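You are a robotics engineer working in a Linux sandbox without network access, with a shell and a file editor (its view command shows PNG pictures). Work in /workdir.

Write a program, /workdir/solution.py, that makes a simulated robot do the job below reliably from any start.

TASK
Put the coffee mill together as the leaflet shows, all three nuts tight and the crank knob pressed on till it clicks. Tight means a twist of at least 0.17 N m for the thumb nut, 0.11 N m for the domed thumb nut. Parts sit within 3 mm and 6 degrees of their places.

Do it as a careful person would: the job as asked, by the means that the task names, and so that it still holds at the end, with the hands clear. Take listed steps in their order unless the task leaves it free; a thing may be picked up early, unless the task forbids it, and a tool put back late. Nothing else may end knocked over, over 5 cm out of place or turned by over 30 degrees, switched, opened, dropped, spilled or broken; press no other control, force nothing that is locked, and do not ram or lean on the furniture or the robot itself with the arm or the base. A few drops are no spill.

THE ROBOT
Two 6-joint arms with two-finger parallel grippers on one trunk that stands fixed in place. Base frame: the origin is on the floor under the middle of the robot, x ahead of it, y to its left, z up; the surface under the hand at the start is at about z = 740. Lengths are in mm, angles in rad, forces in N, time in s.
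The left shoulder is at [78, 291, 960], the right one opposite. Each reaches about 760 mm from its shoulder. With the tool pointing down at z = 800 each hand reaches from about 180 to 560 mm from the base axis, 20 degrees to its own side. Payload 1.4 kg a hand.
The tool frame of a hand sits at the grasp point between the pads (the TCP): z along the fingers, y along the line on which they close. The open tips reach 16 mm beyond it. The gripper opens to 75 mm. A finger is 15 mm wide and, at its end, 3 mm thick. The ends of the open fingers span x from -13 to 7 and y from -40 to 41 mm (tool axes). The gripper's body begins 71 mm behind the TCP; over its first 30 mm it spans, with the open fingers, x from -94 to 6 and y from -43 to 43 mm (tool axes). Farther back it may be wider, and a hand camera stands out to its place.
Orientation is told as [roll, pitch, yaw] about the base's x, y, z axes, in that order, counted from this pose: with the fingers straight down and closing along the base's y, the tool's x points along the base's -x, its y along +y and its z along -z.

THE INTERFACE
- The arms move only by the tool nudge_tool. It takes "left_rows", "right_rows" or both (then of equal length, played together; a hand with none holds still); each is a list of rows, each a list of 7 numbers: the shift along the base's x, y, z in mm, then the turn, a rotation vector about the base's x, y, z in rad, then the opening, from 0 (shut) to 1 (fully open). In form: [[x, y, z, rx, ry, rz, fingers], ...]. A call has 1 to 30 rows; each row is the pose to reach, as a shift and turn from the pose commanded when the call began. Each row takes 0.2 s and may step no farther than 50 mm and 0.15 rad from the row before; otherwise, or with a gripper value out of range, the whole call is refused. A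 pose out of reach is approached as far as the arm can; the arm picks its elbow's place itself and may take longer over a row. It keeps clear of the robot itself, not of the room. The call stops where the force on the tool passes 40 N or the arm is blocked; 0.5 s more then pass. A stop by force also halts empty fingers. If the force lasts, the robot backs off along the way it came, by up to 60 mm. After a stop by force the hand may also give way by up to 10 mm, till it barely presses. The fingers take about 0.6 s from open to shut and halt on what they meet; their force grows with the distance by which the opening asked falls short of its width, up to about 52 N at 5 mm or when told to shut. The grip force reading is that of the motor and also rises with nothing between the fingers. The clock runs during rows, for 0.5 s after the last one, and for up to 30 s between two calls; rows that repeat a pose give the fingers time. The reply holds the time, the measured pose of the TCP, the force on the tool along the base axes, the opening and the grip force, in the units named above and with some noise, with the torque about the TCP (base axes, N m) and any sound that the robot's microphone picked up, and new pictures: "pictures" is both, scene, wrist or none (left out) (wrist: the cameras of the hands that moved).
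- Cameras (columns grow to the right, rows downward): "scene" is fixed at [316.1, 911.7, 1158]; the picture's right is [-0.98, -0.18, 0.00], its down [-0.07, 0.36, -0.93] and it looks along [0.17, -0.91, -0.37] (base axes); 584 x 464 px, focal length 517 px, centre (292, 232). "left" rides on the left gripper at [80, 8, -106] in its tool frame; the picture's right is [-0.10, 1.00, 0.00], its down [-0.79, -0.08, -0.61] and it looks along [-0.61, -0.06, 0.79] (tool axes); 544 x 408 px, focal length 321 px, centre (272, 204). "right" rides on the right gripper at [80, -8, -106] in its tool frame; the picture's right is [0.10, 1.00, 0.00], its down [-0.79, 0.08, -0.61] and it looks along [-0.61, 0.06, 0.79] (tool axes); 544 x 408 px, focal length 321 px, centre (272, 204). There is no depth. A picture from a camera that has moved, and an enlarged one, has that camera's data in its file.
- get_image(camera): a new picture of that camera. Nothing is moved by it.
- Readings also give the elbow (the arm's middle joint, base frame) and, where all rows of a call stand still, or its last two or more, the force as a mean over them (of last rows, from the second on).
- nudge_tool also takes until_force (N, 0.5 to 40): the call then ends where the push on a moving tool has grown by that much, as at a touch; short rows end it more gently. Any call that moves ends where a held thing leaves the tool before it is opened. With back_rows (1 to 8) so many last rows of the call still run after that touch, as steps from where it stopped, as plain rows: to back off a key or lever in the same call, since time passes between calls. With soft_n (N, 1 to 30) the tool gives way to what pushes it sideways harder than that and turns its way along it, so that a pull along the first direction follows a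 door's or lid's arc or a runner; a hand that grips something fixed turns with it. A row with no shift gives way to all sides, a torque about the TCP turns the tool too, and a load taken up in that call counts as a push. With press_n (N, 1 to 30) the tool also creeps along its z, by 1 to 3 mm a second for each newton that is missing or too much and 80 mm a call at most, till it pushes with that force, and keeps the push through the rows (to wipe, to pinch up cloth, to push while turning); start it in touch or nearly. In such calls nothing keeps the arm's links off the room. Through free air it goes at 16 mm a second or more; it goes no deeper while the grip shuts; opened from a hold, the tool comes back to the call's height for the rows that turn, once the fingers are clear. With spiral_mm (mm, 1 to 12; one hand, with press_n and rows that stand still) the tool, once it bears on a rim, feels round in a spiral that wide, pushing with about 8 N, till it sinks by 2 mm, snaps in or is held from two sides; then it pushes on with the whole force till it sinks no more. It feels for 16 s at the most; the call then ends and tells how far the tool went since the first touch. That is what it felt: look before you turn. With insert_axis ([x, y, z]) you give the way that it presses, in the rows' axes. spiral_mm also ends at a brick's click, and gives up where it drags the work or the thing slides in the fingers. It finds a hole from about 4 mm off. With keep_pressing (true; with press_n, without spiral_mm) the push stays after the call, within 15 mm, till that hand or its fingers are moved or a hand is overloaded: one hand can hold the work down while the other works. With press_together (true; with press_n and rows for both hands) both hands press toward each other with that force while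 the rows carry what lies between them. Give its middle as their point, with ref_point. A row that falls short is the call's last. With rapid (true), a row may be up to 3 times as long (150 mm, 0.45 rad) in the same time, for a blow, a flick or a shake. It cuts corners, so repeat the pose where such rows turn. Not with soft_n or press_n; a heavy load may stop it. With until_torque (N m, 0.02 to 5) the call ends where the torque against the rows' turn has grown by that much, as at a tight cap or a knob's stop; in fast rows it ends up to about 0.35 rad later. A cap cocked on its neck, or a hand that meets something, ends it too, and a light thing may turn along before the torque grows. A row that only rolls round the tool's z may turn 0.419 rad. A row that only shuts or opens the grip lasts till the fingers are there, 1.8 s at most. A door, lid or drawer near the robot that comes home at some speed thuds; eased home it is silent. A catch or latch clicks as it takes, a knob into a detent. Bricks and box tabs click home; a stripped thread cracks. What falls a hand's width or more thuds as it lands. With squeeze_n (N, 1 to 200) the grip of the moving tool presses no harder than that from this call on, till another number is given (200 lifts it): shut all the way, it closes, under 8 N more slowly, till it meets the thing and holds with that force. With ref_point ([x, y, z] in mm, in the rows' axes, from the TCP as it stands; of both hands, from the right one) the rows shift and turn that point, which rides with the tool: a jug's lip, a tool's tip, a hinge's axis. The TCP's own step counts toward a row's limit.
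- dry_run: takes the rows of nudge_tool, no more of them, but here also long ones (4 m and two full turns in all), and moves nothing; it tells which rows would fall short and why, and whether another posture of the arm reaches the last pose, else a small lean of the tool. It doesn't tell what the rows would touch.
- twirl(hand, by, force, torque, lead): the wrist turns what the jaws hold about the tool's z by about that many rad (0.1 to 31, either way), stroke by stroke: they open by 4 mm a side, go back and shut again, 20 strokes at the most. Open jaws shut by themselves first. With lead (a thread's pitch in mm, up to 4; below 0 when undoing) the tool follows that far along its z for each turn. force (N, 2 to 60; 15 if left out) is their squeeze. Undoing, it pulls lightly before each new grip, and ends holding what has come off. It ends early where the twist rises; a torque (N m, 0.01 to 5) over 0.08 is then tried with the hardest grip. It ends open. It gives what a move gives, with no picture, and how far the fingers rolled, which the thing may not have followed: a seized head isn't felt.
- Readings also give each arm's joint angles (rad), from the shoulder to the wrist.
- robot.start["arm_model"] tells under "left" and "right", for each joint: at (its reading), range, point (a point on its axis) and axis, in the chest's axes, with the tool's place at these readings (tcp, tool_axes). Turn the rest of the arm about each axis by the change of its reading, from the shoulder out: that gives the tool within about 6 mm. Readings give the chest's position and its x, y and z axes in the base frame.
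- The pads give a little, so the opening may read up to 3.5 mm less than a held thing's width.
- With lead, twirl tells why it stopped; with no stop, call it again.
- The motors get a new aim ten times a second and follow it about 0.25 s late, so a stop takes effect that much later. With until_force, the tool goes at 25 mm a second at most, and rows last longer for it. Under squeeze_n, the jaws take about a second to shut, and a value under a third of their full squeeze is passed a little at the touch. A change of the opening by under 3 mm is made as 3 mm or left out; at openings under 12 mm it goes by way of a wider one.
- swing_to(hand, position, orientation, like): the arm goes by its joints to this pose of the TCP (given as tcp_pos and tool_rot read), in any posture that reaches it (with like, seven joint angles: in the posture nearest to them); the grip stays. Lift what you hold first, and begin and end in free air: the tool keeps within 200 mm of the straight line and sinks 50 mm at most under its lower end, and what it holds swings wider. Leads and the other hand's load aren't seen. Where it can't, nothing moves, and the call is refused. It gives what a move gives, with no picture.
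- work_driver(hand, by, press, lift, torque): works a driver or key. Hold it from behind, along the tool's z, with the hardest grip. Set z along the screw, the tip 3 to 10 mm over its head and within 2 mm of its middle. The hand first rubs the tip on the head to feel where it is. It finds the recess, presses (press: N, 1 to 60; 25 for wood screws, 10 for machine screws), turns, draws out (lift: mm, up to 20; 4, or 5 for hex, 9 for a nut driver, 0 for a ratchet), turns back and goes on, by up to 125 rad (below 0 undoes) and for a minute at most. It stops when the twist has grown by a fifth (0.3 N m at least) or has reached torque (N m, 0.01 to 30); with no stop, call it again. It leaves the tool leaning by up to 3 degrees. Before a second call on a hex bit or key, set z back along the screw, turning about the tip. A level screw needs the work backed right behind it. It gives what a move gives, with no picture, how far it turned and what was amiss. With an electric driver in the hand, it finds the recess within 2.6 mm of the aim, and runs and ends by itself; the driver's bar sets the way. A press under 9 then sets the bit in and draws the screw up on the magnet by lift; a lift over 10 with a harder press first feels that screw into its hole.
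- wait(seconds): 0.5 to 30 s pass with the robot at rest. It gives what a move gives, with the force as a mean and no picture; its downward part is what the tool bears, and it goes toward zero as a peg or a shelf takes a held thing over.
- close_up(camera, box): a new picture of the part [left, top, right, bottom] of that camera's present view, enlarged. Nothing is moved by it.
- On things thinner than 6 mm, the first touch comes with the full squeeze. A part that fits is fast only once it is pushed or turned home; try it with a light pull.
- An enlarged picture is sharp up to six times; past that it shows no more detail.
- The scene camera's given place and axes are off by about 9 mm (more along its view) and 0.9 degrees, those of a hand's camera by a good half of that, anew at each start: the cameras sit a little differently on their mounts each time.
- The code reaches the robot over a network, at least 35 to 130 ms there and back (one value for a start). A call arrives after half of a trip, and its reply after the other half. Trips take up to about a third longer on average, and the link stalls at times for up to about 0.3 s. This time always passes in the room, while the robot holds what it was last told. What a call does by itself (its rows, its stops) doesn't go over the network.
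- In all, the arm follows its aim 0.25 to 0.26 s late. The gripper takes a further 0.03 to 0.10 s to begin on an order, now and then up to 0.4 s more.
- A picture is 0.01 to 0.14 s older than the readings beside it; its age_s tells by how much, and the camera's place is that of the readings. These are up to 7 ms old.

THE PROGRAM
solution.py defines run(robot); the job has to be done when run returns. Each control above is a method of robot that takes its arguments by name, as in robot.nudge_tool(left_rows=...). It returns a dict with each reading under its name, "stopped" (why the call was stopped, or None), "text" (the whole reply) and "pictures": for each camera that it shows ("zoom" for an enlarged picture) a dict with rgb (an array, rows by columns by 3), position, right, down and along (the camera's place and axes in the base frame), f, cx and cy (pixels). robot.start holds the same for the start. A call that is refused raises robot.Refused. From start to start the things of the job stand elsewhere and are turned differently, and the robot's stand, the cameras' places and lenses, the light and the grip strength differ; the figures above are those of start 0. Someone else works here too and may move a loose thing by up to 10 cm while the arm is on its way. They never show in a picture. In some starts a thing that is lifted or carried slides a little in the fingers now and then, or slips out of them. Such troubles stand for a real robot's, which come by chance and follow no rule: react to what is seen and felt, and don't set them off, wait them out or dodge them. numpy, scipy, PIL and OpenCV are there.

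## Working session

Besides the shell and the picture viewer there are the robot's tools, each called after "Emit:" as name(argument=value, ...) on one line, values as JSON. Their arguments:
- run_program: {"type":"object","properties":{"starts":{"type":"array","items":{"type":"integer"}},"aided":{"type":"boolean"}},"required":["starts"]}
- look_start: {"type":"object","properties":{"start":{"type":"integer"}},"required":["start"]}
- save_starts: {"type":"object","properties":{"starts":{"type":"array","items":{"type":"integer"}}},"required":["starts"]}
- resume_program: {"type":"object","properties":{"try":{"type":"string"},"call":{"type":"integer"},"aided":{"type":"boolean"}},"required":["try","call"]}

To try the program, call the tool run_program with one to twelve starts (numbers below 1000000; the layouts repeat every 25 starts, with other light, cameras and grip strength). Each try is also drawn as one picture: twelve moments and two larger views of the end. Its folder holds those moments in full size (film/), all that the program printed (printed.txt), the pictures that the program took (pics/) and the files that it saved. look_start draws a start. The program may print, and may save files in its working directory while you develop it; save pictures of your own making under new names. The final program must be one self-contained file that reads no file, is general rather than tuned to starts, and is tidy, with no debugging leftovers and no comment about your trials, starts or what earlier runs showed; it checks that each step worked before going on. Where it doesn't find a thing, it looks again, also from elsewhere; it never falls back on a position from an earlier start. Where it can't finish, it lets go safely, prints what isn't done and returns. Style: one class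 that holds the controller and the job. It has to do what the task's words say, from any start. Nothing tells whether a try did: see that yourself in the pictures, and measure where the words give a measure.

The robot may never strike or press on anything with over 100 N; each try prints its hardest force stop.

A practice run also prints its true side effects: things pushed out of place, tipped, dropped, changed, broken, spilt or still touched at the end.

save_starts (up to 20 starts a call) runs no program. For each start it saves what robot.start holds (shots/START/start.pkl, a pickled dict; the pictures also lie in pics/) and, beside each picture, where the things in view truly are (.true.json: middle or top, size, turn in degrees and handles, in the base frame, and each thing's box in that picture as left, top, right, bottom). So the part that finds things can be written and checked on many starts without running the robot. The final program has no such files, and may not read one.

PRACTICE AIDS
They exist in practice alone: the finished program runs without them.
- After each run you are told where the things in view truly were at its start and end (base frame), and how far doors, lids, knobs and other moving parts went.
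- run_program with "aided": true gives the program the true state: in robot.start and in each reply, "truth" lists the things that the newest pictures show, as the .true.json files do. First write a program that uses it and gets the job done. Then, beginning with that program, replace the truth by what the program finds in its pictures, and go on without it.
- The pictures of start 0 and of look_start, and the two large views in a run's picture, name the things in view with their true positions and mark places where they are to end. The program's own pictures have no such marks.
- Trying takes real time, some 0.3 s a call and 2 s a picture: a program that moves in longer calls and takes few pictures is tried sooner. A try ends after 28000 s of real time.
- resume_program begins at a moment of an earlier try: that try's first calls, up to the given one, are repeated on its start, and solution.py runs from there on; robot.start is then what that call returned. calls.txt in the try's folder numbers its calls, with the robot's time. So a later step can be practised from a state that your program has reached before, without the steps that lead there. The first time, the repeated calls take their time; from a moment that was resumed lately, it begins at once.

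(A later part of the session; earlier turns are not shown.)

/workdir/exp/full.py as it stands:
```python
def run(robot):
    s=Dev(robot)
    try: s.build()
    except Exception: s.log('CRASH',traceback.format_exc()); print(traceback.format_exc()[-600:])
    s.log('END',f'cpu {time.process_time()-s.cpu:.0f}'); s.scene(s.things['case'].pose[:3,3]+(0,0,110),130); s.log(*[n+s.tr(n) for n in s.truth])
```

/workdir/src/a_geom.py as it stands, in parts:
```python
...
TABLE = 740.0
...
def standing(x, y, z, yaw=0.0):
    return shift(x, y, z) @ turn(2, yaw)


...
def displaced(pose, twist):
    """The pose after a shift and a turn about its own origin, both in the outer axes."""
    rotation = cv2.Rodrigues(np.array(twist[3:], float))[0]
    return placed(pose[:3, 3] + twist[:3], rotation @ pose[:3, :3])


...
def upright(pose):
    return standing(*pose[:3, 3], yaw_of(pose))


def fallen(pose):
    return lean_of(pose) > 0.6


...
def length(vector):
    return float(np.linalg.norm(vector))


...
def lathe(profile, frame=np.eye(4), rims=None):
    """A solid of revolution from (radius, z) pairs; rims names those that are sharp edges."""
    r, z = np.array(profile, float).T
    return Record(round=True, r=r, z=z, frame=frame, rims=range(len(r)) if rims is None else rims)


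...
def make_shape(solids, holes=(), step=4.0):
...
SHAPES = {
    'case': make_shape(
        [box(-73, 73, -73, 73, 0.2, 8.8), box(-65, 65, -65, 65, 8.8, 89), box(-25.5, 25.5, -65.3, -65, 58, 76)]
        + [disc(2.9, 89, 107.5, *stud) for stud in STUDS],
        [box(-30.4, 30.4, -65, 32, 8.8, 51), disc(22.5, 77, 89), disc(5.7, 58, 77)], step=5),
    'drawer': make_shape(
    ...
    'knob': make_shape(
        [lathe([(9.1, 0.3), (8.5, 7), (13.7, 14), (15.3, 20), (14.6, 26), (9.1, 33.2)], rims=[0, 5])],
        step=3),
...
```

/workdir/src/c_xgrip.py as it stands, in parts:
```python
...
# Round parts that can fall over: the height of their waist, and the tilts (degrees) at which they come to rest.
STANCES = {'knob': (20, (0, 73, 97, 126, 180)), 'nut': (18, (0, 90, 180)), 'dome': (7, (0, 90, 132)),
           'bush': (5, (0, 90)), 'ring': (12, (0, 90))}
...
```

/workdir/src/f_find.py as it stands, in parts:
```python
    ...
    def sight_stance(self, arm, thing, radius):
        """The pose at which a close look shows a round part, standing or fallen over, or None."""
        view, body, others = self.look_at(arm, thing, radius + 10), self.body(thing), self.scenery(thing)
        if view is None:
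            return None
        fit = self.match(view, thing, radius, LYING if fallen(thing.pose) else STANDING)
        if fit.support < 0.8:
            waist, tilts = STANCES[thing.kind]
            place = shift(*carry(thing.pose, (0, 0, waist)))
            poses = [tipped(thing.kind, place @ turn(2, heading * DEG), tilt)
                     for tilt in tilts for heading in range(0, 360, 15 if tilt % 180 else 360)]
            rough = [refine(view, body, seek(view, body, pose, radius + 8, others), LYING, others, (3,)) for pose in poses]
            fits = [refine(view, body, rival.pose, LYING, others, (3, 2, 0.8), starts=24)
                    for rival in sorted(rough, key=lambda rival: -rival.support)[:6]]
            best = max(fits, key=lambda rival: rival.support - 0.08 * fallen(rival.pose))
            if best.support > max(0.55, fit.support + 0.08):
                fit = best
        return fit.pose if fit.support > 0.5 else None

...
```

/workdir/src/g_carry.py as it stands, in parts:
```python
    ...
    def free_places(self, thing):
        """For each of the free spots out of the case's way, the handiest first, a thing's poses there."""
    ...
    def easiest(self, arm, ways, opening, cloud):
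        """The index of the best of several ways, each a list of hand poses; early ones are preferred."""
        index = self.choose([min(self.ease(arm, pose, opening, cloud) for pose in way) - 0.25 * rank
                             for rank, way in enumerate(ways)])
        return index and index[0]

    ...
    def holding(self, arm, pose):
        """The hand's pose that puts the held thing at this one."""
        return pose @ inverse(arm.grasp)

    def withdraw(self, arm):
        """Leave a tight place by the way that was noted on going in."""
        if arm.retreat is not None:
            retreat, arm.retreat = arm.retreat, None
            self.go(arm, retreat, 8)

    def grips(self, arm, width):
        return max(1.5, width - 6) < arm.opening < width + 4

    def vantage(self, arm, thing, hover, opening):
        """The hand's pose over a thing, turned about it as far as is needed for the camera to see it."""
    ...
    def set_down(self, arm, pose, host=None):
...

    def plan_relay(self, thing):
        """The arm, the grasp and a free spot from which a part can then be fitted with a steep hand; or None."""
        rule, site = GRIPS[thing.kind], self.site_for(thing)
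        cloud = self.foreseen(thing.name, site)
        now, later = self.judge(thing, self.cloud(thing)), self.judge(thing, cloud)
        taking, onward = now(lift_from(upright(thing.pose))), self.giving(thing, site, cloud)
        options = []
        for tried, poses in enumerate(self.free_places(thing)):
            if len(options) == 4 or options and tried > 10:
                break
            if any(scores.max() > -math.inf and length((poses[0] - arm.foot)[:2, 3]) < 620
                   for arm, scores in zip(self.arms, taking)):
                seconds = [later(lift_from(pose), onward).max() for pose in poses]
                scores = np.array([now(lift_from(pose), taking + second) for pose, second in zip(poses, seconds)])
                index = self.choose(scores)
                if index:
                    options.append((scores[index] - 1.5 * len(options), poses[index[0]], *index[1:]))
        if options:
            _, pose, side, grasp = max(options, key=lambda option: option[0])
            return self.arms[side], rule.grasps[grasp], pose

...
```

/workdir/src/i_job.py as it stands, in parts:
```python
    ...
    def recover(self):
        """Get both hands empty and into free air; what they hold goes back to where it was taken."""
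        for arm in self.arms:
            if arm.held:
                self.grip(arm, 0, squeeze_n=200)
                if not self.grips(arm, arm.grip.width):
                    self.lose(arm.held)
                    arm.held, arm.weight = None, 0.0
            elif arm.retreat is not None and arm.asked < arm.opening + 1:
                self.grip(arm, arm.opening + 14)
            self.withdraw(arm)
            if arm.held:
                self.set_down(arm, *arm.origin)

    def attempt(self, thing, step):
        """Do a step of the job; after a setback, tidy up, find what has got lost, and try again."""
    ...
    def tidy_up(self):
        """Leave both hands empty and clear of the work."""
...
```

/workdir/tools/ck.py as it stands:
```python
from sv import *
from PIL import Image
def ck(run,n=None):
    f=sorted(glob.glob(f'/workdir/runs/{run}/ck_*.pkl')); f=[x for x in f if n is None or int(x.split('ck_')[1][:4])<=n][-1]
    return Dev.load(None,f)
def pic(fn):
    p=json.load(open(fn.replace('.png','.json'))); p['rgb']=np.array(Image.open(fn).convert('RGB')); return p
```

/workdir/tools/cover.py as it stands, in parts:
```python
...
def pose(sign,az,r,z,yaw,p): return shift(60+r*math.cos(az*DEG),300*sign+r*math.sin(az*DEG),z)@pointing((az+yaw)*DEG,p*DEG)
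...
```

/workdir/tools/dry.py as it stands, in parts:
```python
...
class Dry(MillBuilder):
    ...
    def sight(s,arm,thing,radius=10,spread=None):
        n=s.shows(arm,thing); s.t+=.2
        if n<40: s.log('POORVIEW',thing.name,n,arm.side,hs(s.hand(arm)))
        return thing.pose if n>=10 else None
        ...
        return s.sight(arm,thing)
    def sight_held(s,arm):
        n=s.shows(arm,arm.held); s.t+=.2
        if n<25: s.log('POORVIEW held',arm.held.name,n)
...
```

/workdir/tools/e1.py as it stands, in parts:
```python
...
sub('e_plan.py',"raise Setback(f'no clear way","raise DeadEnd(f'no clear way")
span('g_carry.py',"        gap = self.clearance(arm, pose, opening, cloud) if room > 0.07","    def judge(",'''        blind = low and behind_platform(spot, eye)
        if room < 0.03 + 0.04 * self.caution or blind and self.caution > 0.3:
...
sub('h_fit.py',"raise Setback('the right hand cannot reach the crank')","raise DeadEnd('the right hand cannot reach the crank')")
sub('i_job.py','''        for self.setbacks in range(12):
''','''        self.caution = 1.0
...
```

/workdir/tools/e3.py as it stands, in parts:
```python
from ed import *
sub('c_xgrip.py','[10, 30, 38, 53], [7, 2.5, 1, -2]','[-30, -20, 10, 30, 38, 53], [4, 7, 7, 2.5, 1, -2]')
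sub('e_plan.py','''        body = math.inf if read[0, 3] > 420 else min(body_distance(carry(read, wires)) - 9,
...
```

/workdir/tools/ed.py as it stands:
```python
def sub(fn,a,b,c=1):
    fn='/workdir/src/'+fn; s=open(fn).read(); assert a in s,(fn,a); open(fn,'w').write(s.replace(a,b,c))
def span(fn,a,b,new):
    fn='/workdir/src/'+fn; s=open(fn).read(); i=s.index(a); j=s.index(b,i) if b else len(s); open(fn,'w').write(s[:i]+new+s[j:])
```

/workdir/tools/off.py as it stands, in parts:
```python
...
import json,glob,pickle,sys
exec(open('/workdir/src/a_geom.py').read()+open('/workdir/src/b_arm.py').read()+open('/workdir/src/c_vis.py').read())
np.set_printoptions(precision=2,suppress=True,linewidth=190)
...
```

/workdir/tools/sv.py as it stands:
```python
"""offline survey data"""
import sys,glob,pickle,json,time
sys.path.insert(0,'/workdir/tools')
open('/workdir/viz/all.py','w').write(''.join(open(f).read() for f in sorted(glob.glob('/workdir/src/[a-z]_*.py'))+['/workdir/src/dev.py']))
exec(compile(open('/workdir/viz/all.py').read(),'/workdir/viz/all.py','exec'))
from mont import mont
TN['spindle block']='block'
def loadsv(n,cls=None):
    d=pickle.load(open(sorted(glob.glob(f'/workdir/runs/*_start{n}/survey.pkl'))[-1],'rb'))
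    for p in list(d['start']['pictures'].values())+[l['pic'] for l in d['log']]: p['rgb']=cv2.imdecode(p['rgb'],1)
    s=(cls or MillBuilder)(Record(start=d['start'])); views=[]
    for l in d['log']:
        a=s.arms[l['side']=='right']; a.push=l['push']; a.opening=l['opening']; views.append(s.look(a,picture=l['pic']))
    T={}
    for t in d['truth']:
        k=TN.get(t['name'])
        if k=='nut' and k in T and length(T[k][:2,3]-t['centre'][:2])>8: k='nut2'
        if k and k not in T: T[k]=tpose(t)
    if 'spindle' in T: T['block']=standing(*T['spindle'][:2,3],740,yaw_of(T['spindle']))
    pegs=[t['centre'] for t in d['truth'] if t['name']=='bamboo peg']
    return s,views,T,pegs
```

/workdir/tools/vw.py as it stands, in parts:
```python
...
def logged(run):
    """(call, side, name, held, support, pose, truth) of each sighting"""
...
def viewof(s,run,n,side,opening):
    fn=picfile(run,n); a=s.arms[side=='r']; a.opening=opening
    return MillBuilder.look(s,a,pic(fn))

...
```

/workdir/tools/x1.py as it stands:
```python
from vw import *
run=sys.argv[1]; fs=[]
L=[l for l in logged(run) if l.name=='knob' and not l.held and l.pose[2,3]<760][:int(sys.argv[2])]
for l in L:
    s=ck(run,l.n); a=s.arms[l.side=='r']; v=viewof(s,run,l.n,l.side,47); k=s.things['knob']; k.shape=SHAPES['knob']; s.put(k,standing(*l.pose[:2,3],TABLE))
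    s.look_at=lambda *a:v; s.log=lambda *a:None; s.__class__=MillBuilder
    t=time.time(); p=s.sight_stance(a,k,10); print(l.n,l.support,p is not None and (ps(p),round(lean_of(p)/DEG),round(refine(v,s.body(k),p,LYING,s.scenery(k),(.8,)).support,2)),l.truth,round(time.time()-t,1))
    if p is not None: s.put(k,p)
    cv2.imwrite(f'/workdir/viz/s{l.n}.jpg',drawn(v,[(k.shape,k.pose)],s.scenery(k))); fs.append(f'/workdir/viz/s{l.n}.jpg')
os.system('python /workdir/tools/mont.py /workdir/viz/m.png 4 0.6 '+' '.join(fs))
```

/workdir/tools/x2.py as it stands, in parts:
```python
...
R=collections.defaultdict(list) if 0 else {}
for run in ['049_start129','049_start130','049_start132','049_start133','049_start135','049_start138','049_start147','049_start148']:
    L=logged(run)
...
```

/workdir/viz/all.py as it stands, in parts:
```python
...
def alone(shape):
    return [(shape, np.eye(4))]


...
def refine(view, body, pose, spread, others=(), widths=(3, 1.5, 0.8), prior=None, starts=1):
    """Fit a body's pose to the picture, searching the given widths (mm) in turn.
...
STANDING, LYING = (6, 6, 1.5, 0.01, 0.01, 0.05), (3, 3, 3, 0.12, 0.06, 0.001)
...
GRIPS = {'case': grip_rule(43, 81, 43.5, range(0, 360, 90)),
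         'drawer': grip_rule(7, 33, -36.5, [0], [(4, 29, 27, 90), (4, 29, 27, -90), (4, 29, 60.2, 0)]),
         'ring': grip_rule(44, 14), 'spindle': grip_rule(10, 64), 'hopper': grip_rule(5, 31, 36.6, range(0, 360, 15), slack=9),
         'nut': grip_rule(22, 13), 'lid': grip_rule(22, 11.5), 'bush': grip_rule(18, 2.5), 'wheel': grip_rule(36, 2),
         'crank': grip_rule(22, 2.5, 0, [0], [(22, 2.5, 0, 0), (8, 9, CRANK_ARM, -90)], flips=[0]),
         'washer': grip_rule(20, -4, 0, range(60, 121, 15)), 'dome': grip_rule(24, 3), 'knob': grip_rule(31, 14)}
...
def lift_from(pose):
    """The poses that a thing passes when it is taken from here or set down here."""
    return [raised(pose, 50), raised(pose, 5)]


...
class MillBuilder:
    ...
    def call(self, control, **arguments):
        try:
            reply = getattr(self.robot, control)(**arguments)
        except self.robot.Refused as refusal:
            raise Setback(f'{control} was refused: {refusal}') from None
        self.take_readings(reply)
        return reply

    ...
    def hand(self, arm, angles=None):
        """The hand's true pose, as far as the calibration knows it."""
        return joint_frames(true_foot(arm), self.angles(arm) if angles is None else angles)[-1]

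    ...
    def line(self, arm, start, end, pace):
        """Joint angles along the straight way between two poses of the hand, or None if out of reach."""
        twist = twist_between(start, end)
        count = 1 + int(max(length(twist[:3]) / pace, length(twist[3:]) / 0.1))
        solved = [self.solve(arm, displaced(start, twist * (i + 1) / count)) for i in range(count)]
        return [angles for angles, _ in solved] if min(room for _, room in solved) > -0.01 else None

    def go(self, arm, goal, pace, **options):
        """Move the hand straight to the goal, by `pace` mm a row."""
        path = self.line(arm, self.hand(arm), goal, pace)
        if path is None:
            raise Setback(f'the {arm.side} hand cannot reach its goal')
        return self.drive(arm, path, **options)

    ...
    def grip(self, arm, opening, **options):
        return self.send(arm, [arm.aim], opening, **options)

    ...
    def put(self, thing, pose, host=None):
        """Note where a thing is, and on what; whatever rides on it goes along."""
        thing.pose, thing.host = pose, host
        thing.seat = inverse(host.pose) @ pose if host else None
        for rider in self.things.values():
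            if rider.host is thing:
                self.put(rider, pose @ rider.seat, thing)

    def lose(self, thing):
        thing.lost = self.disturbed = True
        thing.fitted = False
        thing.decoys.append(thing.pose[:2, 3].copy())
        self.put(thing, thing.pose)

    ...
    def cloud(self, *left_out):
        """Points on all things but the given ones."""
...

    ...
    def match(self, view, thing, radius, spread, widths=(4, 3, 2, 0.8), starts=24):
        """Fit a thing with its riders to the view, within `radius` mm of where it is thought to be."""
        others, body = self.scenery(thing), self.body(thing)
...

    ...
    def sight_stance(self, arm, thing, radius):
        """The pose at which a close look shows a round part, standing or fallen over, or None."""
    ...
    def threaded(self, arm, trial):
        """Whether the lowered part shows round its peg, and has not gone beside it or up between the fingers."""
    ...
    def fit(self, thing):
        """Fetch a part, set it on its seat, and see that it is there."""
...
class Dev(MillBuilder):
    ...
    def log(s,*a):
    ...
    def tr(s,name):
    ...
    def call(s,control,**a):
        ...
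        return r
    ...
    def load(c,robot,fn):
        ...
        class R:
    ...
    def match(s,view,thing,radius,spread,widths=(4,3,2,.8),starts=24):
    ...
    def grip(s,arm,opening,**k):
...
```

```bash
cd /workdir/tools; cat > x4.py <<'EOF'
from vw import *
C=[]
for run in ['049_start129','049_start130','049_start132','049_start133','049_start135','049_start138','049_start147','049_start148']:
    L=logged(run); name='knob'
    for l in [l for l in L if l.name==name and not l.held and l.pose[2,3]<760][:1]+[l for l in L if l.name==name and l.held][:1]:
        s=ck(run,l.n); s.__class__=MillBuilder; a=s.arms[l.side=='r']; k=s.things[name]; k.shape=SHAPES[name]
        v=viewof(s,run,l.n,l.side,GRIPS[name].width+(-1 if l.held else 14)); s.put(k,l.pose)
        f=s.match(v,k,5,(4,4,2.5,.07,.07,.01) if l.held else STANDING); C.append((v,upright(f.pose),(4,4,4,.02,.02,.01)))
run='049_start126'
for l in [l for l in logged(run) if l.name=='knob' and l.n in (999,1026,1052,1266)]:
    s=ck(run,l.n); a=s.arms[l.side=='r']; v=viewof(s,run,l.n,l.side,47); k=s.things['knob']; k.shape=SHAPES['knob']; s.put(k,standing(*l.pose[:2,3],TABLE))
    s.look_at=lambda *a:v; s.__class__=MillBuilder; C.append((v,s.sight_stance(a,k,10),LYING))
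def score(P,rims):
    sh=make_shape([lathe(P,rims=rims)],step=3); F=[refine(v,alone(sh),p,sp,(),(2,1.2,.8)) for v,p,sp in C]
    return np.mean([f.support for f in F]),[round(f.support*100) for f in F]
P=np.array([(9.1,.3),(8.5,7),(13.7,14),(15.3,20),(14.6,26),(10.9,31),(8.6,33)])
best=score(P,[0,6]); print(best)
for it in range(2):
  for i,j in [(6,0),(6,1),(5,0),(4,0),(4,1),(3,0),(3,1),(2,0),(2,1),(1,0),(1,1),(0,0)]:
    for d in (.4,-.4) if j==0 else (.8,-.8):
        while True:
            Q=P.copy(); Q[i,j]+=d*(1,.5)[it]; sc=score(Q,[0,6])
            if sc[0]>best[0]+.002: P,best=Q,sc
            else: break
  print(P.tolist(),best)
print(score(P,[0]))
EOF
python x4.py
```

```text
(np.float64(0.8511852718548873), [81, 80, 76, 80, 84, 90, 80, 86, 79, 88, 95, 91, 83, 93, 80, 85, 84, 86, 91, 91])
[[8.7, 0.3], [10.100000000000001, 7.0], [13.7, 14.0], [14.9, 20.0], [14.6, 26.0], [10.5, 31.0], [8.2, 33.0]] (np.float64(0.9104898615643962), [94, 92, 87, 90, 85, 95, 92, 92, 89, 92, 90, 90, 92, 95, 86, 96, 93, 92, 87, 92])
[[8.7, 0.3], [9.900000000000002, 7.0], [13.5, 14.0], [14.9, 20.0], [14.6, 26.0], [10.3, 31.0], [8.2, 33.0]] (np.float64(0.9247581407291484), [94, 92, 87, 91, 87, 96, 93, 97, 91, 95, 90, 90, 91, 96, 84, 96, 96, 96, 90, 97])
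(np.float64(0.9606566380328333), [95, 99, 93, 93, 95, 98, 98, 98, 97, 97, 100, 100, 93, 99, 94, 99, 95, 95, 90, 97])
```

```bash
cd /workdir/tools; cat > /tmp/p4.py <<'EOF'
from ed import *
span('a_geom.py',"        [lathe([(9.1, 0.3)","    'block'","""        [lathe([(8.7, 0.3), (9.9, 7), (13.5, 14), (14.9, 20), (14.6, 26), (10.3, 31), (8.2, 33)], rims=[0, 6])], step=3),
""")
sub('c_xgrip.py',"(0, 73, 97, 126, 180)","(0, 75, 95, 126, 180)")
sub('f_find.py',"max(0.55, fit.support + 0.08)","max(0.7, fit.support + 0.08)")
EOF
PYTHONPATH=/workdir/tools python /tmp/p4.py; python x1.py 049_start126 8; cd ..; ls runs/049_start126/*.pkl; cat tools/b.sh; ls exp; head -60 runs/049_start126/log.txt | cut -c1-170 | tail -42
```

```text
999 0.41 ('(538.4,-146.6,770.5 y-78.0 t10.5,-45.2)', 126, np.float64(0.96)) (543.0, -151.0, 730.0, -36.0, 126.0) 4.0
1026 0.42 ('(537.4,-144.6,770.3 y-77.5 t10.8,-45.1)', 126, np.float64(0.96)) (543.0, -151.0, 730.0, -36.0, 126.0) 4.0
1052 0.48 ('(539.1,-143.1,769.1 y-68.0 t11.2,-45.5)', 125, np.float64(0.9)) (543.0, -151.0, 730.0, -36.0, 126.0) 3.8
1147 0.6 ('(530.6,-153.7,771.2 y-36.9 t35.9,-29.9)', 125, np.float64(0.91)) (545.0, -155.0, 730.0, -79.0, 126.0) 4.6
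1162 0.42 ('(535.6,-152.7,767.7 y-36.0 t36.0,-29.5)', 126, np.float64(0.8)) (545.0, -155.0, 730.0, -79.0, 126.0) 3.1
1189 0.25 False (545.0, -155.0, 730.0, -79.0, 126.0) 2.3
1239 0.29 False (545.0, -155.0, 730.0, -79.0, 126.0) 5.3
1266 0.56 ('(532.4,-155.9,771.9 y-43.6 t36.2,-28.9)', 126, np.float64(0.97)) (545.0, -155.0, 730.0, -79.0, 126.0) 4.2
runs/049_start126/ck_0024_drawer.pkl
runs/049_start126/ck_0136_case.pkl
runs/049_start126/ck_0276_ring.pkl
runs/049_start126/ck_0304_spindle.pkl
runs/049_start126/ck_0348_hopper.pkl
runs/049_start126/ck_0379_firstnut.pkl
runs/049_start126/ck_0486_secondnut.pkl
runs/049_start126/ck_0738_lid.pkl
runs/049_start126/ck_0769_bush.pkl
runs/049_start126/ck_0797_wheel.pkl
runs/049_start126/ck_0826_crank.pkl
runs/049_start126/ck_0862_washer.pkl
runs/049_start126/ck_0894_dome.pkl
runs/049_start126/ck_0995_knob.pkl
runs/049_start126/survey.pkl
#!/bin/bash
# b.sh extra.py : dev build
cd /workdir; cat src/[a-z]_*.py src/dev.py "$@" > solution.py
d1.py
d2.py
e1.py
e2.py
e3.py
e4.py
e5.py
full.py
jc.py
p1.py
p10.py
p11.py
p12.py
p13.py
p14.py
p15.py
p16.py
p17.py
p18.py
p19.py
p2.py
p20.py
p3.py
p4.py
p5.py
p6.py
p7.py
p8.py
p9.py
ph.py
r1.py
s1.py
s2.py
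slide.py
[24 57s]  relay knob
[24 57s]   pick right knob (542,-58,771 y30 p25)
[26 91s]    review knob 0.06/65 (544.2,-56.3,740.0 y0.0 t0.0,0.0) T@0(544,-151,730 y-34 t126)
[26 91s] SETBACK drawer something has been moved < finish_drawer put_drawer_in dock_case stand_case relay pick review
[26 91s] search ['knob']
[38 118s]  find knob 104/62 LOST (534.0,-160.0,740.0 y0.0 t0.0,0.0) T@0(543,-151,730 y-36 t126)
[49 146s]  find knob 104/50 LOST (534.0,-158.0,740.0 y0.0 t0.0,0.0) T@0(543,-151,730 y-36 t126)
[49 146s] put_drawer_in 
[49 146s]  choose_site -> (368.0,122.0,740.0 y-126.0 t0.0,0.0)
[49 146s]  choose_dock -> (516.1,79.6,740.0 y0.0 t0.0,0.0)
[49 146s]  pick left case (526,37,838 y-10 p25)
[52 160s]   see l case 0.91/380 d [-1.3 -0.8  0.9  0.3 -0.4 -0. ] (534.8,78.8,740.9 y80.5 t-0.4,-0.3) T@0(531,86,740 y81 t0)
[54 165s]   arrive 7 [-2.8 -3.9 -2.8]
[55 166s]   arrive 2 [-0.2 -0.5  0.3]
[56 167s]   grip l {'squeeze_n': 8} 42.3 (525,37,838 y-9 p25)
[57 169s]   grip l {'squeeze_n': 200} 42.3 (525,37,838 y-9 p25)
[59 172s]   weigh case 7.0 miss [ 3.   2.3 -8.   0.  -6.7  5.9] perN [-0.  -6.2 -3.7 -1.1  5.6 -4.2]
[60 172s]   see l case* 0.86/411 d [ 0.4  0.7  1.1 -0.  -0.2 -0.5] (534.2,81.1,787.6 y79.5 t-0.3,-0.5) T@0(529,86,782 y80 t1)
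[60 172s]   held (534.2,81.1,787.6 y79.5 t-0.3,-0.5)
[60 172s]  set_down (516.1,79.6,740.0 y0.0 t0.0,0.0)
[62 177s]   see l case* 0.86/418 d [ 0.2  0.3  0.1  0.  -0.  -0. ] (514.4,82.2,779.3 y-0.4 t0.9,-0.5) T@0(509,88,773 y0 t1)
[62 177s]   held (514.4,82.2,779.3 y-0.4 t0.9,-0.5)
[64 182s]   let_go (472,82,839 y-90 p25)
[68 186s]   see l case 0.83/384 d [-0.4 -1.4  2.1 -0.3 -0.  -0.1] (515.7,78.2,742.1 y-0.1 t-0.0,0.3) T@0(510,85,740 y1 t0)
[68 186s]  pick right drawer (373,33,790 y-0 p13)
[72 198s]   see r drawer 0.74/953 d [ 0.7 -2.2  0.9  0.5 -0.3 -0.2] (375.3,67.2,740.9 y-0.3 t-0.3,-0.5) T@0(371,74,740 y1 t0)
[74 202s]   arrive 7 [ 2.3 -3.1 -1.9]
[75 204s]   grip r {'squeeze_n': 8} 7.6 (374,31,791 y-1 p13)
[76 204s]   grip r {'squeeze_n': 200} 7.6 (374,31,791 y-1 p13)
[78 207s]   weigh drawer 0.9 miss [ 3.2 -2.5 13.6 -7.5  0.8  6.3] perN [ 0.  -5.9 -3.7 -1.2  2.9 -2.2]
[79 207s]   see r drawer* 0.72/862 d [-2.3  0.4  0.9  0.4 -0.4 -0.1] (375.2,67.6,788.5 y-0.4 t-0.4,-0.3) T@0(373,73,786 y0 t0)
[79 207s]   held (375.2,67.6,788.5 y-0.4 t-0.4,-0.3)
[81 212s]  see r drawer* 0.73/856 d [ 0.1 -0.1 -0.2  0.   0.  -0.1] (514.7,-61.0,796.8 y-0.8 t0.2,0.2) T@0(513,-53,795 y0 t1)
[81 212s]  held (514.7,-61.0,796.8 y-0.8 t0.2,0.2)
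[82 212s]  see r case 0.74/182 d [-1.6  0.5  1.2  0.5 -0.1 -0.1] (514.1,78.7,743.3 y-0.2 t-0.1,-0.3) T@0(510,85,740 y1 t0)
[89 226s]  see r case 0.86/295 d [-1.5 -1.   0.5 -0.1  0.4  0.3] (512.6,77.7,743.7 y0.1 t0.3,-0.2) T@0(510,85,740 y1 t0)
[89 226s]  at [ 1.  43.2  0.5]
[94 234s]  let_go (517,-20,807 y-0 p12)
[96 236s] SETBACK drawer the right hand cannot reach its goal < finish_drawer put_drawer_in let_go withdraw withdraw go
[96 236s] shut_drawer 
[98 239s]   see r case 0.38/585 d [  6.3 -13.6  13.9  -0.6   0.2   1.6] (518.9,64.1,757.6 y1.7 t0.5,0.5) T@0(493,29,740 y1 t7)
[99 239s]   scan r drawer False T@0(493,-42,739 y-1 t10)
```

```bash
cd /workdir/tools; cat > /tmp/p5.py <<'EOF'
from ed import *
span('g_carry.py',"    def withdraw(self","    def grips(",'''    def withdraw(self, arm):
        """Leave a tight place by the way that was noted on going in, leaning the hand if its wrist needs that."""
        if arm.retreat is not None:
            retreat, arm.retreat = arm.retreat, None
            across = np.cross((retreat - arm.foot)[:3, 3], (0, 0, 1))
            goals = [displaced(retreat, np.r_[0, 0, 0, lean * across / length(across)])
                     for lean in (0, 0.05, -0.05, 0.1, -0.1, 0.2, 0.3)]
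            self.go(arm, next((goal for goal in goals if self.line(arm, self.hand(arm), goal, 8)), retreat), 8)

''')
sub('g_carry.py',"    def plan_relay(self",'''    def put_back(self, arm):
        """Set the held thing down where it was taken or, if the hand cannot do that any more, on a free spot."""
        (origin, host), cloud = arm.origin, self.cloud(arm.held)
        spots = () if host or fallen(origin) else itertools.islice(self.free_places(arm.held), 12)
        for poses in itertools.chain([[origin]], spots):
            index = self.easiest(arm, [[self.holding(arm, place) for place in lift_from(pose)] for pose in poses],
                                 arm.grip.opening, cloud)
            if index is not None:
                return self.set_down(arm, poses[index], host)
        self.set_down(arm, origin, host)

    def plan_relay(self''')
sub('i_job.py',"self.set_down(arm, *arm.origin)","self.put_back(arm)")
sub('i_job.py','"""Get both hands empty and into free air; what they hold goes back to where it was taken."""','"""Get both hands empty and into free air."""')
EOF
PYTHONPATH=/workdir/tools python /tmp/p5.py; cd ..; cat > exp/k1.py <<'EOF'
def run(robot):
    s=Dev.load(robot,'/workdir/runs/049_start126/ck_0024_drawer.pkl')
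    for t in s.things.values(): t.shape=SHAPES[t.kind]
    s.call('wait',seconds=0.5)
    for a in s.arms: a.aim=a.readings.copy(); a.asked=a.opening; a.doubt=a.doubt+.01**2
    k=s.things['knob']; s.lose(k)
    try: s.attempt(k,s.relay)
    except Exception: s.log('CRASH',traceback.format_exc()); print(traceback.format_exc()[-600:])
    s.tidy_up(); s.log(s.tr('knob'))
EOF
tools/b.sh exp/k1.py
```

```text
(no output)
```

Emit:
resume_program(try="049_start126", call=26, aided=true)

```text
start 126: the program ran to its end; ended at 300 s after 87 calls; force stops 0; side effects: none; picture: runs/050_start126/film.png
truly, at the start (base frame, mm): coffee mill case middle [531.0, 86.0, 794.0], turned 81.0 degrees; mill drawer middle [371.0, 74.0, 763.0], turned 1.0 degrees; grinding ring middle [437.0, -56.0, 752.0], turned 104.0 degrees; spindle middle [680.0, -117.0, 813.0], turned -100.0 degrees; hopper middle [608.0, 293.0, 760.0], turned -166.0 degrees; hopper lid middle [441.0, 258.0, 751.0], turned 89.0 degrees; bush middle [531.0, -187.0, 745.0], turned 178.0 degrees; setting wheel middle [456.0, -169.0, 744.0], turned 76.0 degrees; crank middle [360.0, 231.0, 750.0], turned 101.0 degrees; washer middle [629.0, -107.0, 774.0], turned -100.0 degrees; thumb nut middle [349.0, -121.0, 752.0], turned 128.0 degrees; thumb nut middle [674.0, 27.0, 752.0], turned 58.0 degrees; domed thumb nut middle [413.0, 185.0, 751.0], turned 0.0 degrees; crank knob middle [541.0, -49.0, 757.0], turned 37.0 degrees; bamboo rail middle [365.0, -505.0, 751.0], turned -90.0 degrees; bamboo rail middle [423.0, -505.0, 751.0], turned -90.0 degrees
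truly, at the end (base frame, mm): coffee mill case middle [531.0, 86.0, 794.0], turned 81.0 degrees; mill drawer middle [371.0, 74.0, 763.0], turned 1.0 degrees; grinding ring middle [437.0, -56.0, 752.0], turned 104.0 degrees; spindle middle [680.0, -117.0, 813.0], turned -100.0 degrees; hopper middle [608.0, 293.0, 760.0], turned -166.0 degrees; hopper lid middle [441.0, 258.0, 751.0], turned 89.0 degrees; bush middle [531.0, -187.0, 745.0], turned 178.0 degrees; setting wheel middle [456.0, -169.0, 744.0], turned 76.0 degrees; crank middle [360.0, 231.0, 750.0], turned 101.0 degrees; washer middle [629.0, -107.0, 774.0], turned -100.0 degrees; thumb nut middle [349.0, -121.0, 752.0], turned 128.0 degrees; crank knob middle [369.0, -66.0, 757.0], turned 169.0 degrees; bamboo rail middle [365.0, -505.0, 751.0], turned -90.0 degrees; bamboo peg middle [415.0, -299.0, 790.0], turned -90.0 degrees; bamboo rail middle [423.0, -505.0, 751.0], turned -90.0 degrees; bamboo peg middle [415.0, -255.0, 790.0], turned -90.0 degrees
knob: the knob has tipped
knob: something has been moved
```

```bash
cd /workdir; cut -c1-190 runs/050_start126/log.txt | grep -v "arrive\|weigh" | head -60
```

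```text
[25 92s] ===== knob cpu 0
[25 92s] search ['knob']
[37 119s]  find knob 111/99/90  (534.0,-160.0,740.0 y0.0 t0.0,0.0) T@0(543,-151,730 y-36 t126)
[37 119s] relay knob
[37 119s]  pick right knob (533,-161,771 y45 p13)
[40 138s]    see r knob 0.47/280 d [ 7.5 -4.8  0.4  0.1  0.1 -0. ] (541.4,-164.8,740.4 y-0.0 t0.1,-0.1) T@0(543,-151,730 y-36 t126)
[40 138s]   sight_stance -> (539.8,-147.0,768.0 y-90.1 t8.7,-47.5) lean 123
[40 138s] SETBACK knob the knob has tipped < relay pick locate
[40 138s] turn_up knob (539.8,-147.0,768.0 y-90.1 t8.7,-47.5) lean 123
[40 138s]  pick right knob (544,-163,767 y106 p16)
[43 147s]    see r knob 0.96/190 d [ 1.1 -1.1 -0.   0.2 -1.2  1.9] (540.9,-148.1,767.9 y-85.9 t10.9,-47.0) T@0(543,-151,730 y-36 t126)
[43 147s]   sight_stance -> (540.9,-148.1,767.9 y-85.9 t10.9,-47.0) lean 123
[46 153s]   grip r {'squeeze_n': 8} 29.4 (543,-164,763 y108 p13)
[47 153s]   grip r {'squeeze_n': 200} 28.8 (543,-164,763 y108 p13)
[50 156s]   see r knob* 0.93/239 d [ 0.3 -0.1  2.5  3.3  5.1 -5.9] (546.0,-150.1,819.1 y-85.6 t7.3,-45.2) T@0(546,-152,778 y-35 t126)
[50 156s]   held (546.0,-150.1,819.1 y-85.6 t7.3,-45.2)
[50 156s]  set_down (332.3,-34.3,749.7 y-45.0 t39.1,-39.1)
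[52 160s]   see r knob* 0.91/237 d [ 0.   0.  -0.   0.   0.  -0.1] (327.0,-32.1,786.3 y-45.5 t39.5,-39.3) T@0(335,-34,760 y72 t76)
[52 160s]   held (327.0,-32.1,786.3 y-45.5 t39.5,-39.3)
[54 163s]   let_go (346,-44,764 y142 p41)
[58 167s]    see r knob 0.81/194 d [3.9 1.2 7.5 5.  5.  0.2] (336.3,-33.1,757.2 y-44.8 t40.3,-40.0) T@0(348,-38,731 y65 t80)
[58 167s]   sight_stance -> (336.3,-33.1,757.2 y-44.8 t40.3,-40.0) lean 82
[58 167s] turn_up knob (336.3,-33.1,757.2 y-44.8 t40.3,-40.0) lean 82
[58 167s]  pick right knob (355,-52,768 y-45 p27)
[61 177s]   review rack 0.11/35 (478.0,-284.0,740.0 y179.0 t0.0,0.0) T@61
[61 177s] search ['rack']
[73 205s]  find rack 105/104  (520.0,-284.0,740.0 y0.0 t0.0,0.0) T@73
[73 205s] turn_up knob (336.3,-33.1,757.2 y-44.8 t40.3,-40.0) lean 82
[73 205s]  pick right knob (355,-52,768 y-45 p27)
[76 213s]    see r knob 0.93/194 d [-0.8  1.4 -0.4 -1.7 -1.7 -0.3] (335.5,-31.8,756.8 y-45.1 t39.8,-39.9) T@0(348,-38,731 y65 t80)
[76 213s]   sight_stance -> (335.5,-31.8,756.8 y-45.1 t39.8,-39.9) lean 80
[79 218s]   grip r {'squeeze_n': 8} 29.1 (353,-49,767 y-45 p25)
[80 219s]   grip r {'squeeze_n': 200} 28.6 (353,-49,767 y-45 p25)
[83 222s]   see r knob* 0.89/184 d [-1.4  1.3  0.6  1.5  1.6  0.5] (335.4,-30.1,804.4 y-44.4 t40.4,-39.8) T@0(347,-37,778 y63 t81)
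[83 222s]   held (335.4,-30.1,804.4 y-44.4 t40.4,-39.8)
[83 222s]  set_down (346.0,-48.0,740.0 y30.0 t0.0,0.0)
[85 228s]   see r knob* 0.91/184 d [ 0.   0.1  0.   0.7 -0.  -0. ] (342.4,-48.0,778.1 y30.2 t1.1,-1.1) T@0(344,-40,775 y-176 t1)
[85 228s]   held (342.4,-48.0,778.1 y30.2 t1.1,-1.1)
[87 231s]   let_go (343,-48,771 y30 p57)
[91 235s]    see r knob 0.78/194 d [2.6 2.6 3.2 0.1 0.  0. ] (348.6,-45.4,743.2 y30.0 t0.0,-0.1) T@0(351,-37,740 y-176 t0)
[91 235s]   sight_stance -> (348.6,-45.4,743.2 y30.0 t0.0,-0.1) lean 0
[91 235s] relay knob
[91 235s]  pick left knob (348,-44,774 y-60 p13)
[94 275s]   review rack 0.48/83 (520.0,-284.0,740.0 y0.0 t0.0,0.0) T@94
[95 275s]    see l knob 0.76/267 d [ 5.5  7.4  0.5 -0.2  0.2  0. ] (354.1,-38.0,743.7 y30.0 t0.3,0.1) T@0(351,-37,740 y-176 t0)
[95 275s]   sight_stance -> (354.1,-38.0,743.7 y30.0 t0.3,0.1) lean 0
[98 282s]   grip l {'squeeze_n': 8} 29.4 (354,-34,773 y-59 p13)
[99 283s]   grip l {'squeeze_n': 200} 28.8 (354,-35,773 y-60 p13)
[102 286s]   see l knob* 0.86/297 d [ 1.4  1.  -0.4 -0.3  0.5 -0. ] (357.7,-40.7,790.4 y29.7 t0.0,0.5) T@0(356,-38,786 y-176 t1)
[102 286s]   held (357.7,-40.7,790.4 y29.7 t0.0,0.5)
[102 286s]  set_down (370.0,-72.0,740.0 y15.0 t0.0,0.0)
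[104 288s]   see l knob* 0.91/292 d [ 0.2 -0.2 -0.4  0.6 -0.7  0. ] (373.1,-71.2,780.6 y15.8 t-1.0,-0.3) T@0(371,-70,777 y170 t1)
[104 288s]   held (373.1,-71.2,780.6 y15.8 t-1.0,-0.3)
[106 291s]   let_go (369,-65,774 y-74 p13)
[110 295s]    see l knob 0.84/288 d [0.7 3.1 4.1 0.1 0.  0. ] (370.6,-68.9,744.1 y15.0 t0.0,-0.1) T@0(369,-66,740 y169 t0)
[110 295s]   sight_stance -> (370.6,-68.9,744.1 y15.0 t0.0,-0.1) lean 0
[110 295s] tidy_up 
[111 300s] T@0(369,-66,740 y169 t0)
```

```bash
cd /workdir; grep -h "left the\|leaves\|slip" runs/04[679]_start*/log.txt | cut -c1-150 | head -5; for f in runs/04[679]_start*/log.txt; do grep -H -A12 "!! nudge_tool.*\(left\|slip\|no longer\)" $f | grep "!!\|find\|search" | cut -c6-170 | head -4; done | head -60
```

```text
[751 1526s]  !! nudge_tool stopped in row 1 (right hand): the held thing left the tool; the commanded pose is now the measured one ['stopped in row 1 
[751 1526s] SETBACK dome stopped in row 1 (right hand): the held thing left the tool; the commanded pose is now the measured one < finish_part tighten
[722 1443s]  !! nudge_tool stopped in row 1 (right hand): the held thing left the tool; the commanded pose is now the measured one ['stopped in row 1 
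[722 1443s] SETBACK dome stopped in row 1 (right hand): the held thing left the tool; the commanded pose is now the measured one < finish_part tighten
[636 1190s]  !! nudge_tool stopped in row 1 (right hand): the held thing left the tool; the commanded pose is now the measured one ['stopped in row 1 
046_start108/log.txt:[751 1526s]  !! nudge_tool stopped in row 1 (right hand): the held thing left the tool; the commanded pose is now the measured one ['stopped in 
046_start110/log.txt:[581 1174s] !! nudge_tool None ['left hand out of reach, approached as far as the arm can: row 8 (row 8: joint 4 at its end (1 is at the shoulde
046_start110/log.txt:[722 1443s]  !! nudge_tool stopped in row 1 (right hand): the held thing left the tool; the commanded pose is now the measured one ['stopped in 
046_start111/log.txt:[636 1190s]  !! nudge_tool stopped in row 1 (right hand): the held thing left the tool; the commanded pose is now the measured one ['stopped in 
046_start111/log.txt:[718 1377s]  !! nudge_tool stopped in row 1 (right hand): the held thing left the tool; the commanded pose is now the measured one ['stopped in 
046_start116/log.txt:[182 414s]   !! nudge_tool stopped in row 1 (left hand): the force on the tool passed its limit at 40 N (the readings are from after the stop); 
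046_start116/log.txt-[183 416s] !! nudge_tool None ['stops so far: 1, the hardest at 40 N']
046_start116/log.txt-[184 418s] !! nudge_tool None ['stops so far: 1, the hardest at 40 N']
046_start116/log.txt-[185 430s]  !! nudge_tool None ['stops so far: 1, the hardest at 40 N']
046_start117/log.txt:[647 1270s]  !! nudge_tool stopped in row 1 (right hand): the held thing left the tool; the commanded pose is now the measured one ['stopped in 
046_start118/log.txt:[667 1271s]  !! nudge_tool stopped in row 8 (right hand): the held thing left the tool; the commanded pose is now the measured one ['stopped in 
046_start119/log.txt:[657 1320s]  !! nudge_tool stopped in row 1 (right hand): the held thing left the tool; the commanded pose is now the measured one ['stopped in 
046_start119/log.txt:[690 1400s]  !! nudge_tool stopped in row 1 (right hand): the held thing left the tool; the commanded pose is now the measured one ['stopped in 
046_start119/log.txt:[720 1474s]  !! nudge_tool stopped in row 1 (right hand): the held thing left the tool; the commanded pose is now the measured one ['stopped in 
047_start100/log.txt:[136 289s]   !! nudge_tool None ["left hand out of reach, approached as far as the arm can: row 1 (row 1: the arm can't take that pose from this
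047_start103/log.txt:[134 308s]   !! nudge_tool stopped in row 4 (left hand): the held thing left the tool; the commanded pose is now the measured one ['stopped in r
047_start103/log.txt-[135 309s] search ['ring']
047_start103/log.txt-[148 342s]  find ring 151  (604.0,10.0,740.0 y0.0 t0.0,0.0) T@0(614,13,740 y39 t0)
047_start106/log.txt:[566 1106s]  !! nudge_tool stopped in row 7 (right hand): the held thing left the tool; the commanded pose is now the measured one ['stopped in 
047_start106/log.txt-[567 1107s] search ['wheel']
047_start106/log.txt-[579 1135s]  find wheel 189  (550.0,-68.0,740.0 y0.0 t0.0,0.0) T@0(549,-67,740 y39 t0)
047_start113/log.txt:[93 224s]  !! nudge_tool stopped in row 7 (left hand): the held thing left the tool; the commanded pose is now the measured one ['stopped in row
047_start113/log.txt-[94 225s] search ['ring']
047_start113/log.txt-[104 250s]  find ring 128  (430.0,38.0,740.0 y0.0 t0.0,0.0) T@0(435,34,740 y54 t0)
047_start122/log.txt:[52 134s]   !! nudge_tool stopped in row 5 (left hand): the held thing left the tool; the commanded pose is now the measured one ['stopped in ro
047_start122/log.txt-[53 135s] search ['case']
047_start122/log.txt-[63 160s]  find case 147/115/111  (472.0,156.0,740.0 y-26.7 t0.0,0.0) T@0(466,161,740 y-26 t0)
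047_start124/log.txt:[189 396s]  !! nudge_tool stopped in row 7 (right hand): the held thing left the tool; the commanded pose is now the measured one ['stopped in r
047_start124/log.txt-[190 396s] search ['ring']
047_start124/log.txt-[202 423s]  find ring 167  (452.0,-102.0,740.0 y0.0 t0.0,0.0) T@0(460,-101,740 y-100 t0)
049_start125/log.txt:[34 106s]    !! nudge_tool stopped in row 6 (left hand): the held thing left the tool; the commanded pose is now the measured one ['stopped in r
049_start125/log.txt-[35 107s] search ['lid']
049_start125/log.txt-[48 138s]  find lid 209  (354.0,294.0,740.0 y0.0 t0.0,0.0) T@0(362,295,740 y170 t0)
049_start125/log.txt:[391 823s]   !! nudge_tool stopped in row 7 (right hand): the held thing left the tool; the commanded pose is now the measured one ['stopped in 
049_start126/log.txt:[184 426s]  !! nudge_tool stopped in row 6 (left hand): the held thing left the tool; the commanded pose is now the measured one ['stopped in ro
049_start126/log.txt-[185 426s] search ['case', 'knob']
049_start126/log.txt-[198 460s]  find case 145/125/119  (504.0,48.0,740.0 y0.0 t0.0,0.0) T@0(499,54,740 y1 t0)
049_start126/log.txt-[198 460s]  find knob 105/84/58 LOST (534.0,-160.0,740.0 y0.0 t0.0,0.0) T@0(543,-151,730 y-36 t126)
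049_start128/log.txt:[408 785s]    !! nudge_tool stopped in row 3 (left hand): the force on the tool passed its limit at 40 N (the readings are from after the stop);
049_start129/log.txt:[52 132s]   !! nudge_tool stopped in row 7 (left hand): the held thing left the tool; the commanded pose is now the measured one ['stopped in ro
049_start129/log.txt-[53 133s] search ['case']
049_start129/log.txt-[63 158s]  find case 126/117/115  (474.0,124.0,740.0 y139.9 t0.0,0.0) T@0(472,126,740 y140 t0)
049_start129/log.txt:[243 482s]  !! nudge_tool stopped in row 7 (left hand): the held thing left the tool; the commanded pose is now the measured one ['stopped in ro
049_start130/log.txt:[542 986s] !! nudge_tool stopped in row 3 (left hand): the held thing left the tool; the commanded pose is now the measured one ['stopped in row
049_start130/log.txt-[543 986s] search ['crank']
049_start130/log.txt-[553 1010s]  find crank 131/123/83  (344.8,384.6,740.0 y4.8 t0.0,0.0) T@0(373,396,740 y8 t0)
```

```bash
cd /workdir/tools; python - <<'EOF'
s=open('dry.py').read()
s=s.replace("    def sight_held(s,arm):","    def sight_stance(s,arm,thing,radius): return s.sight(arm,thing)\n    def threaded(s,arm,trial): return True\n    def sight_held(s,arm):",1)
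open('dry.py','w').write(s)
EOF
(timeout 560 python rdry.py 0 24 48 3 27 > /tmp/a.txt 2>&1 &) ; sleep 2; timeout 560 python rdry.py 1 25 49 51 72 > /tmp/b.txt 2>&1; sleep 15; cut -c1-200 /tmp/a.txt /tmp/b.txt
```

```text
0 100 1352s cpu72 rel 5 mv 1 set 0 poor 1 crash 0 OK
24 100 1403s cpu83 rel 7 mv 1 set 0 poor 0 crash 0 OK
48 100 1367s cpu84 rel 7 mv 1 set 0 poor 0 crash 0 OK
3 103 1330s cpu68 rel 3 mv 2 set 0 poor 0 crash 0 OK
27 103 1334s cpu74 rel 3 mv 1 set 0 poor 0 crash 0 OK
1 101 1429s cpu104 rel 7 mv 1 set 0 poor 0 crash 0 OK
25 101 1529s cpu144 rel 10 mv 2 set 1 poor 0 crash 0 OK
49 101 1449s cpu95 rel 7 mv 0 set 0 poor 0 crash 0 OK
51 103 1333s cpu76 rel 3 mv 2 set 0 poor 0 crash 0 OK
72 100 1363s cpu70 rel 3 mv 1 set 0 poor 0 crash 0 OK
```

```bash
cd /workdir; tools/b.sh exp/full.py; python -c "import ast;ast.parse(open('solution.py').read())"; cp -r src old/src_051
```

```text
(no output)
```

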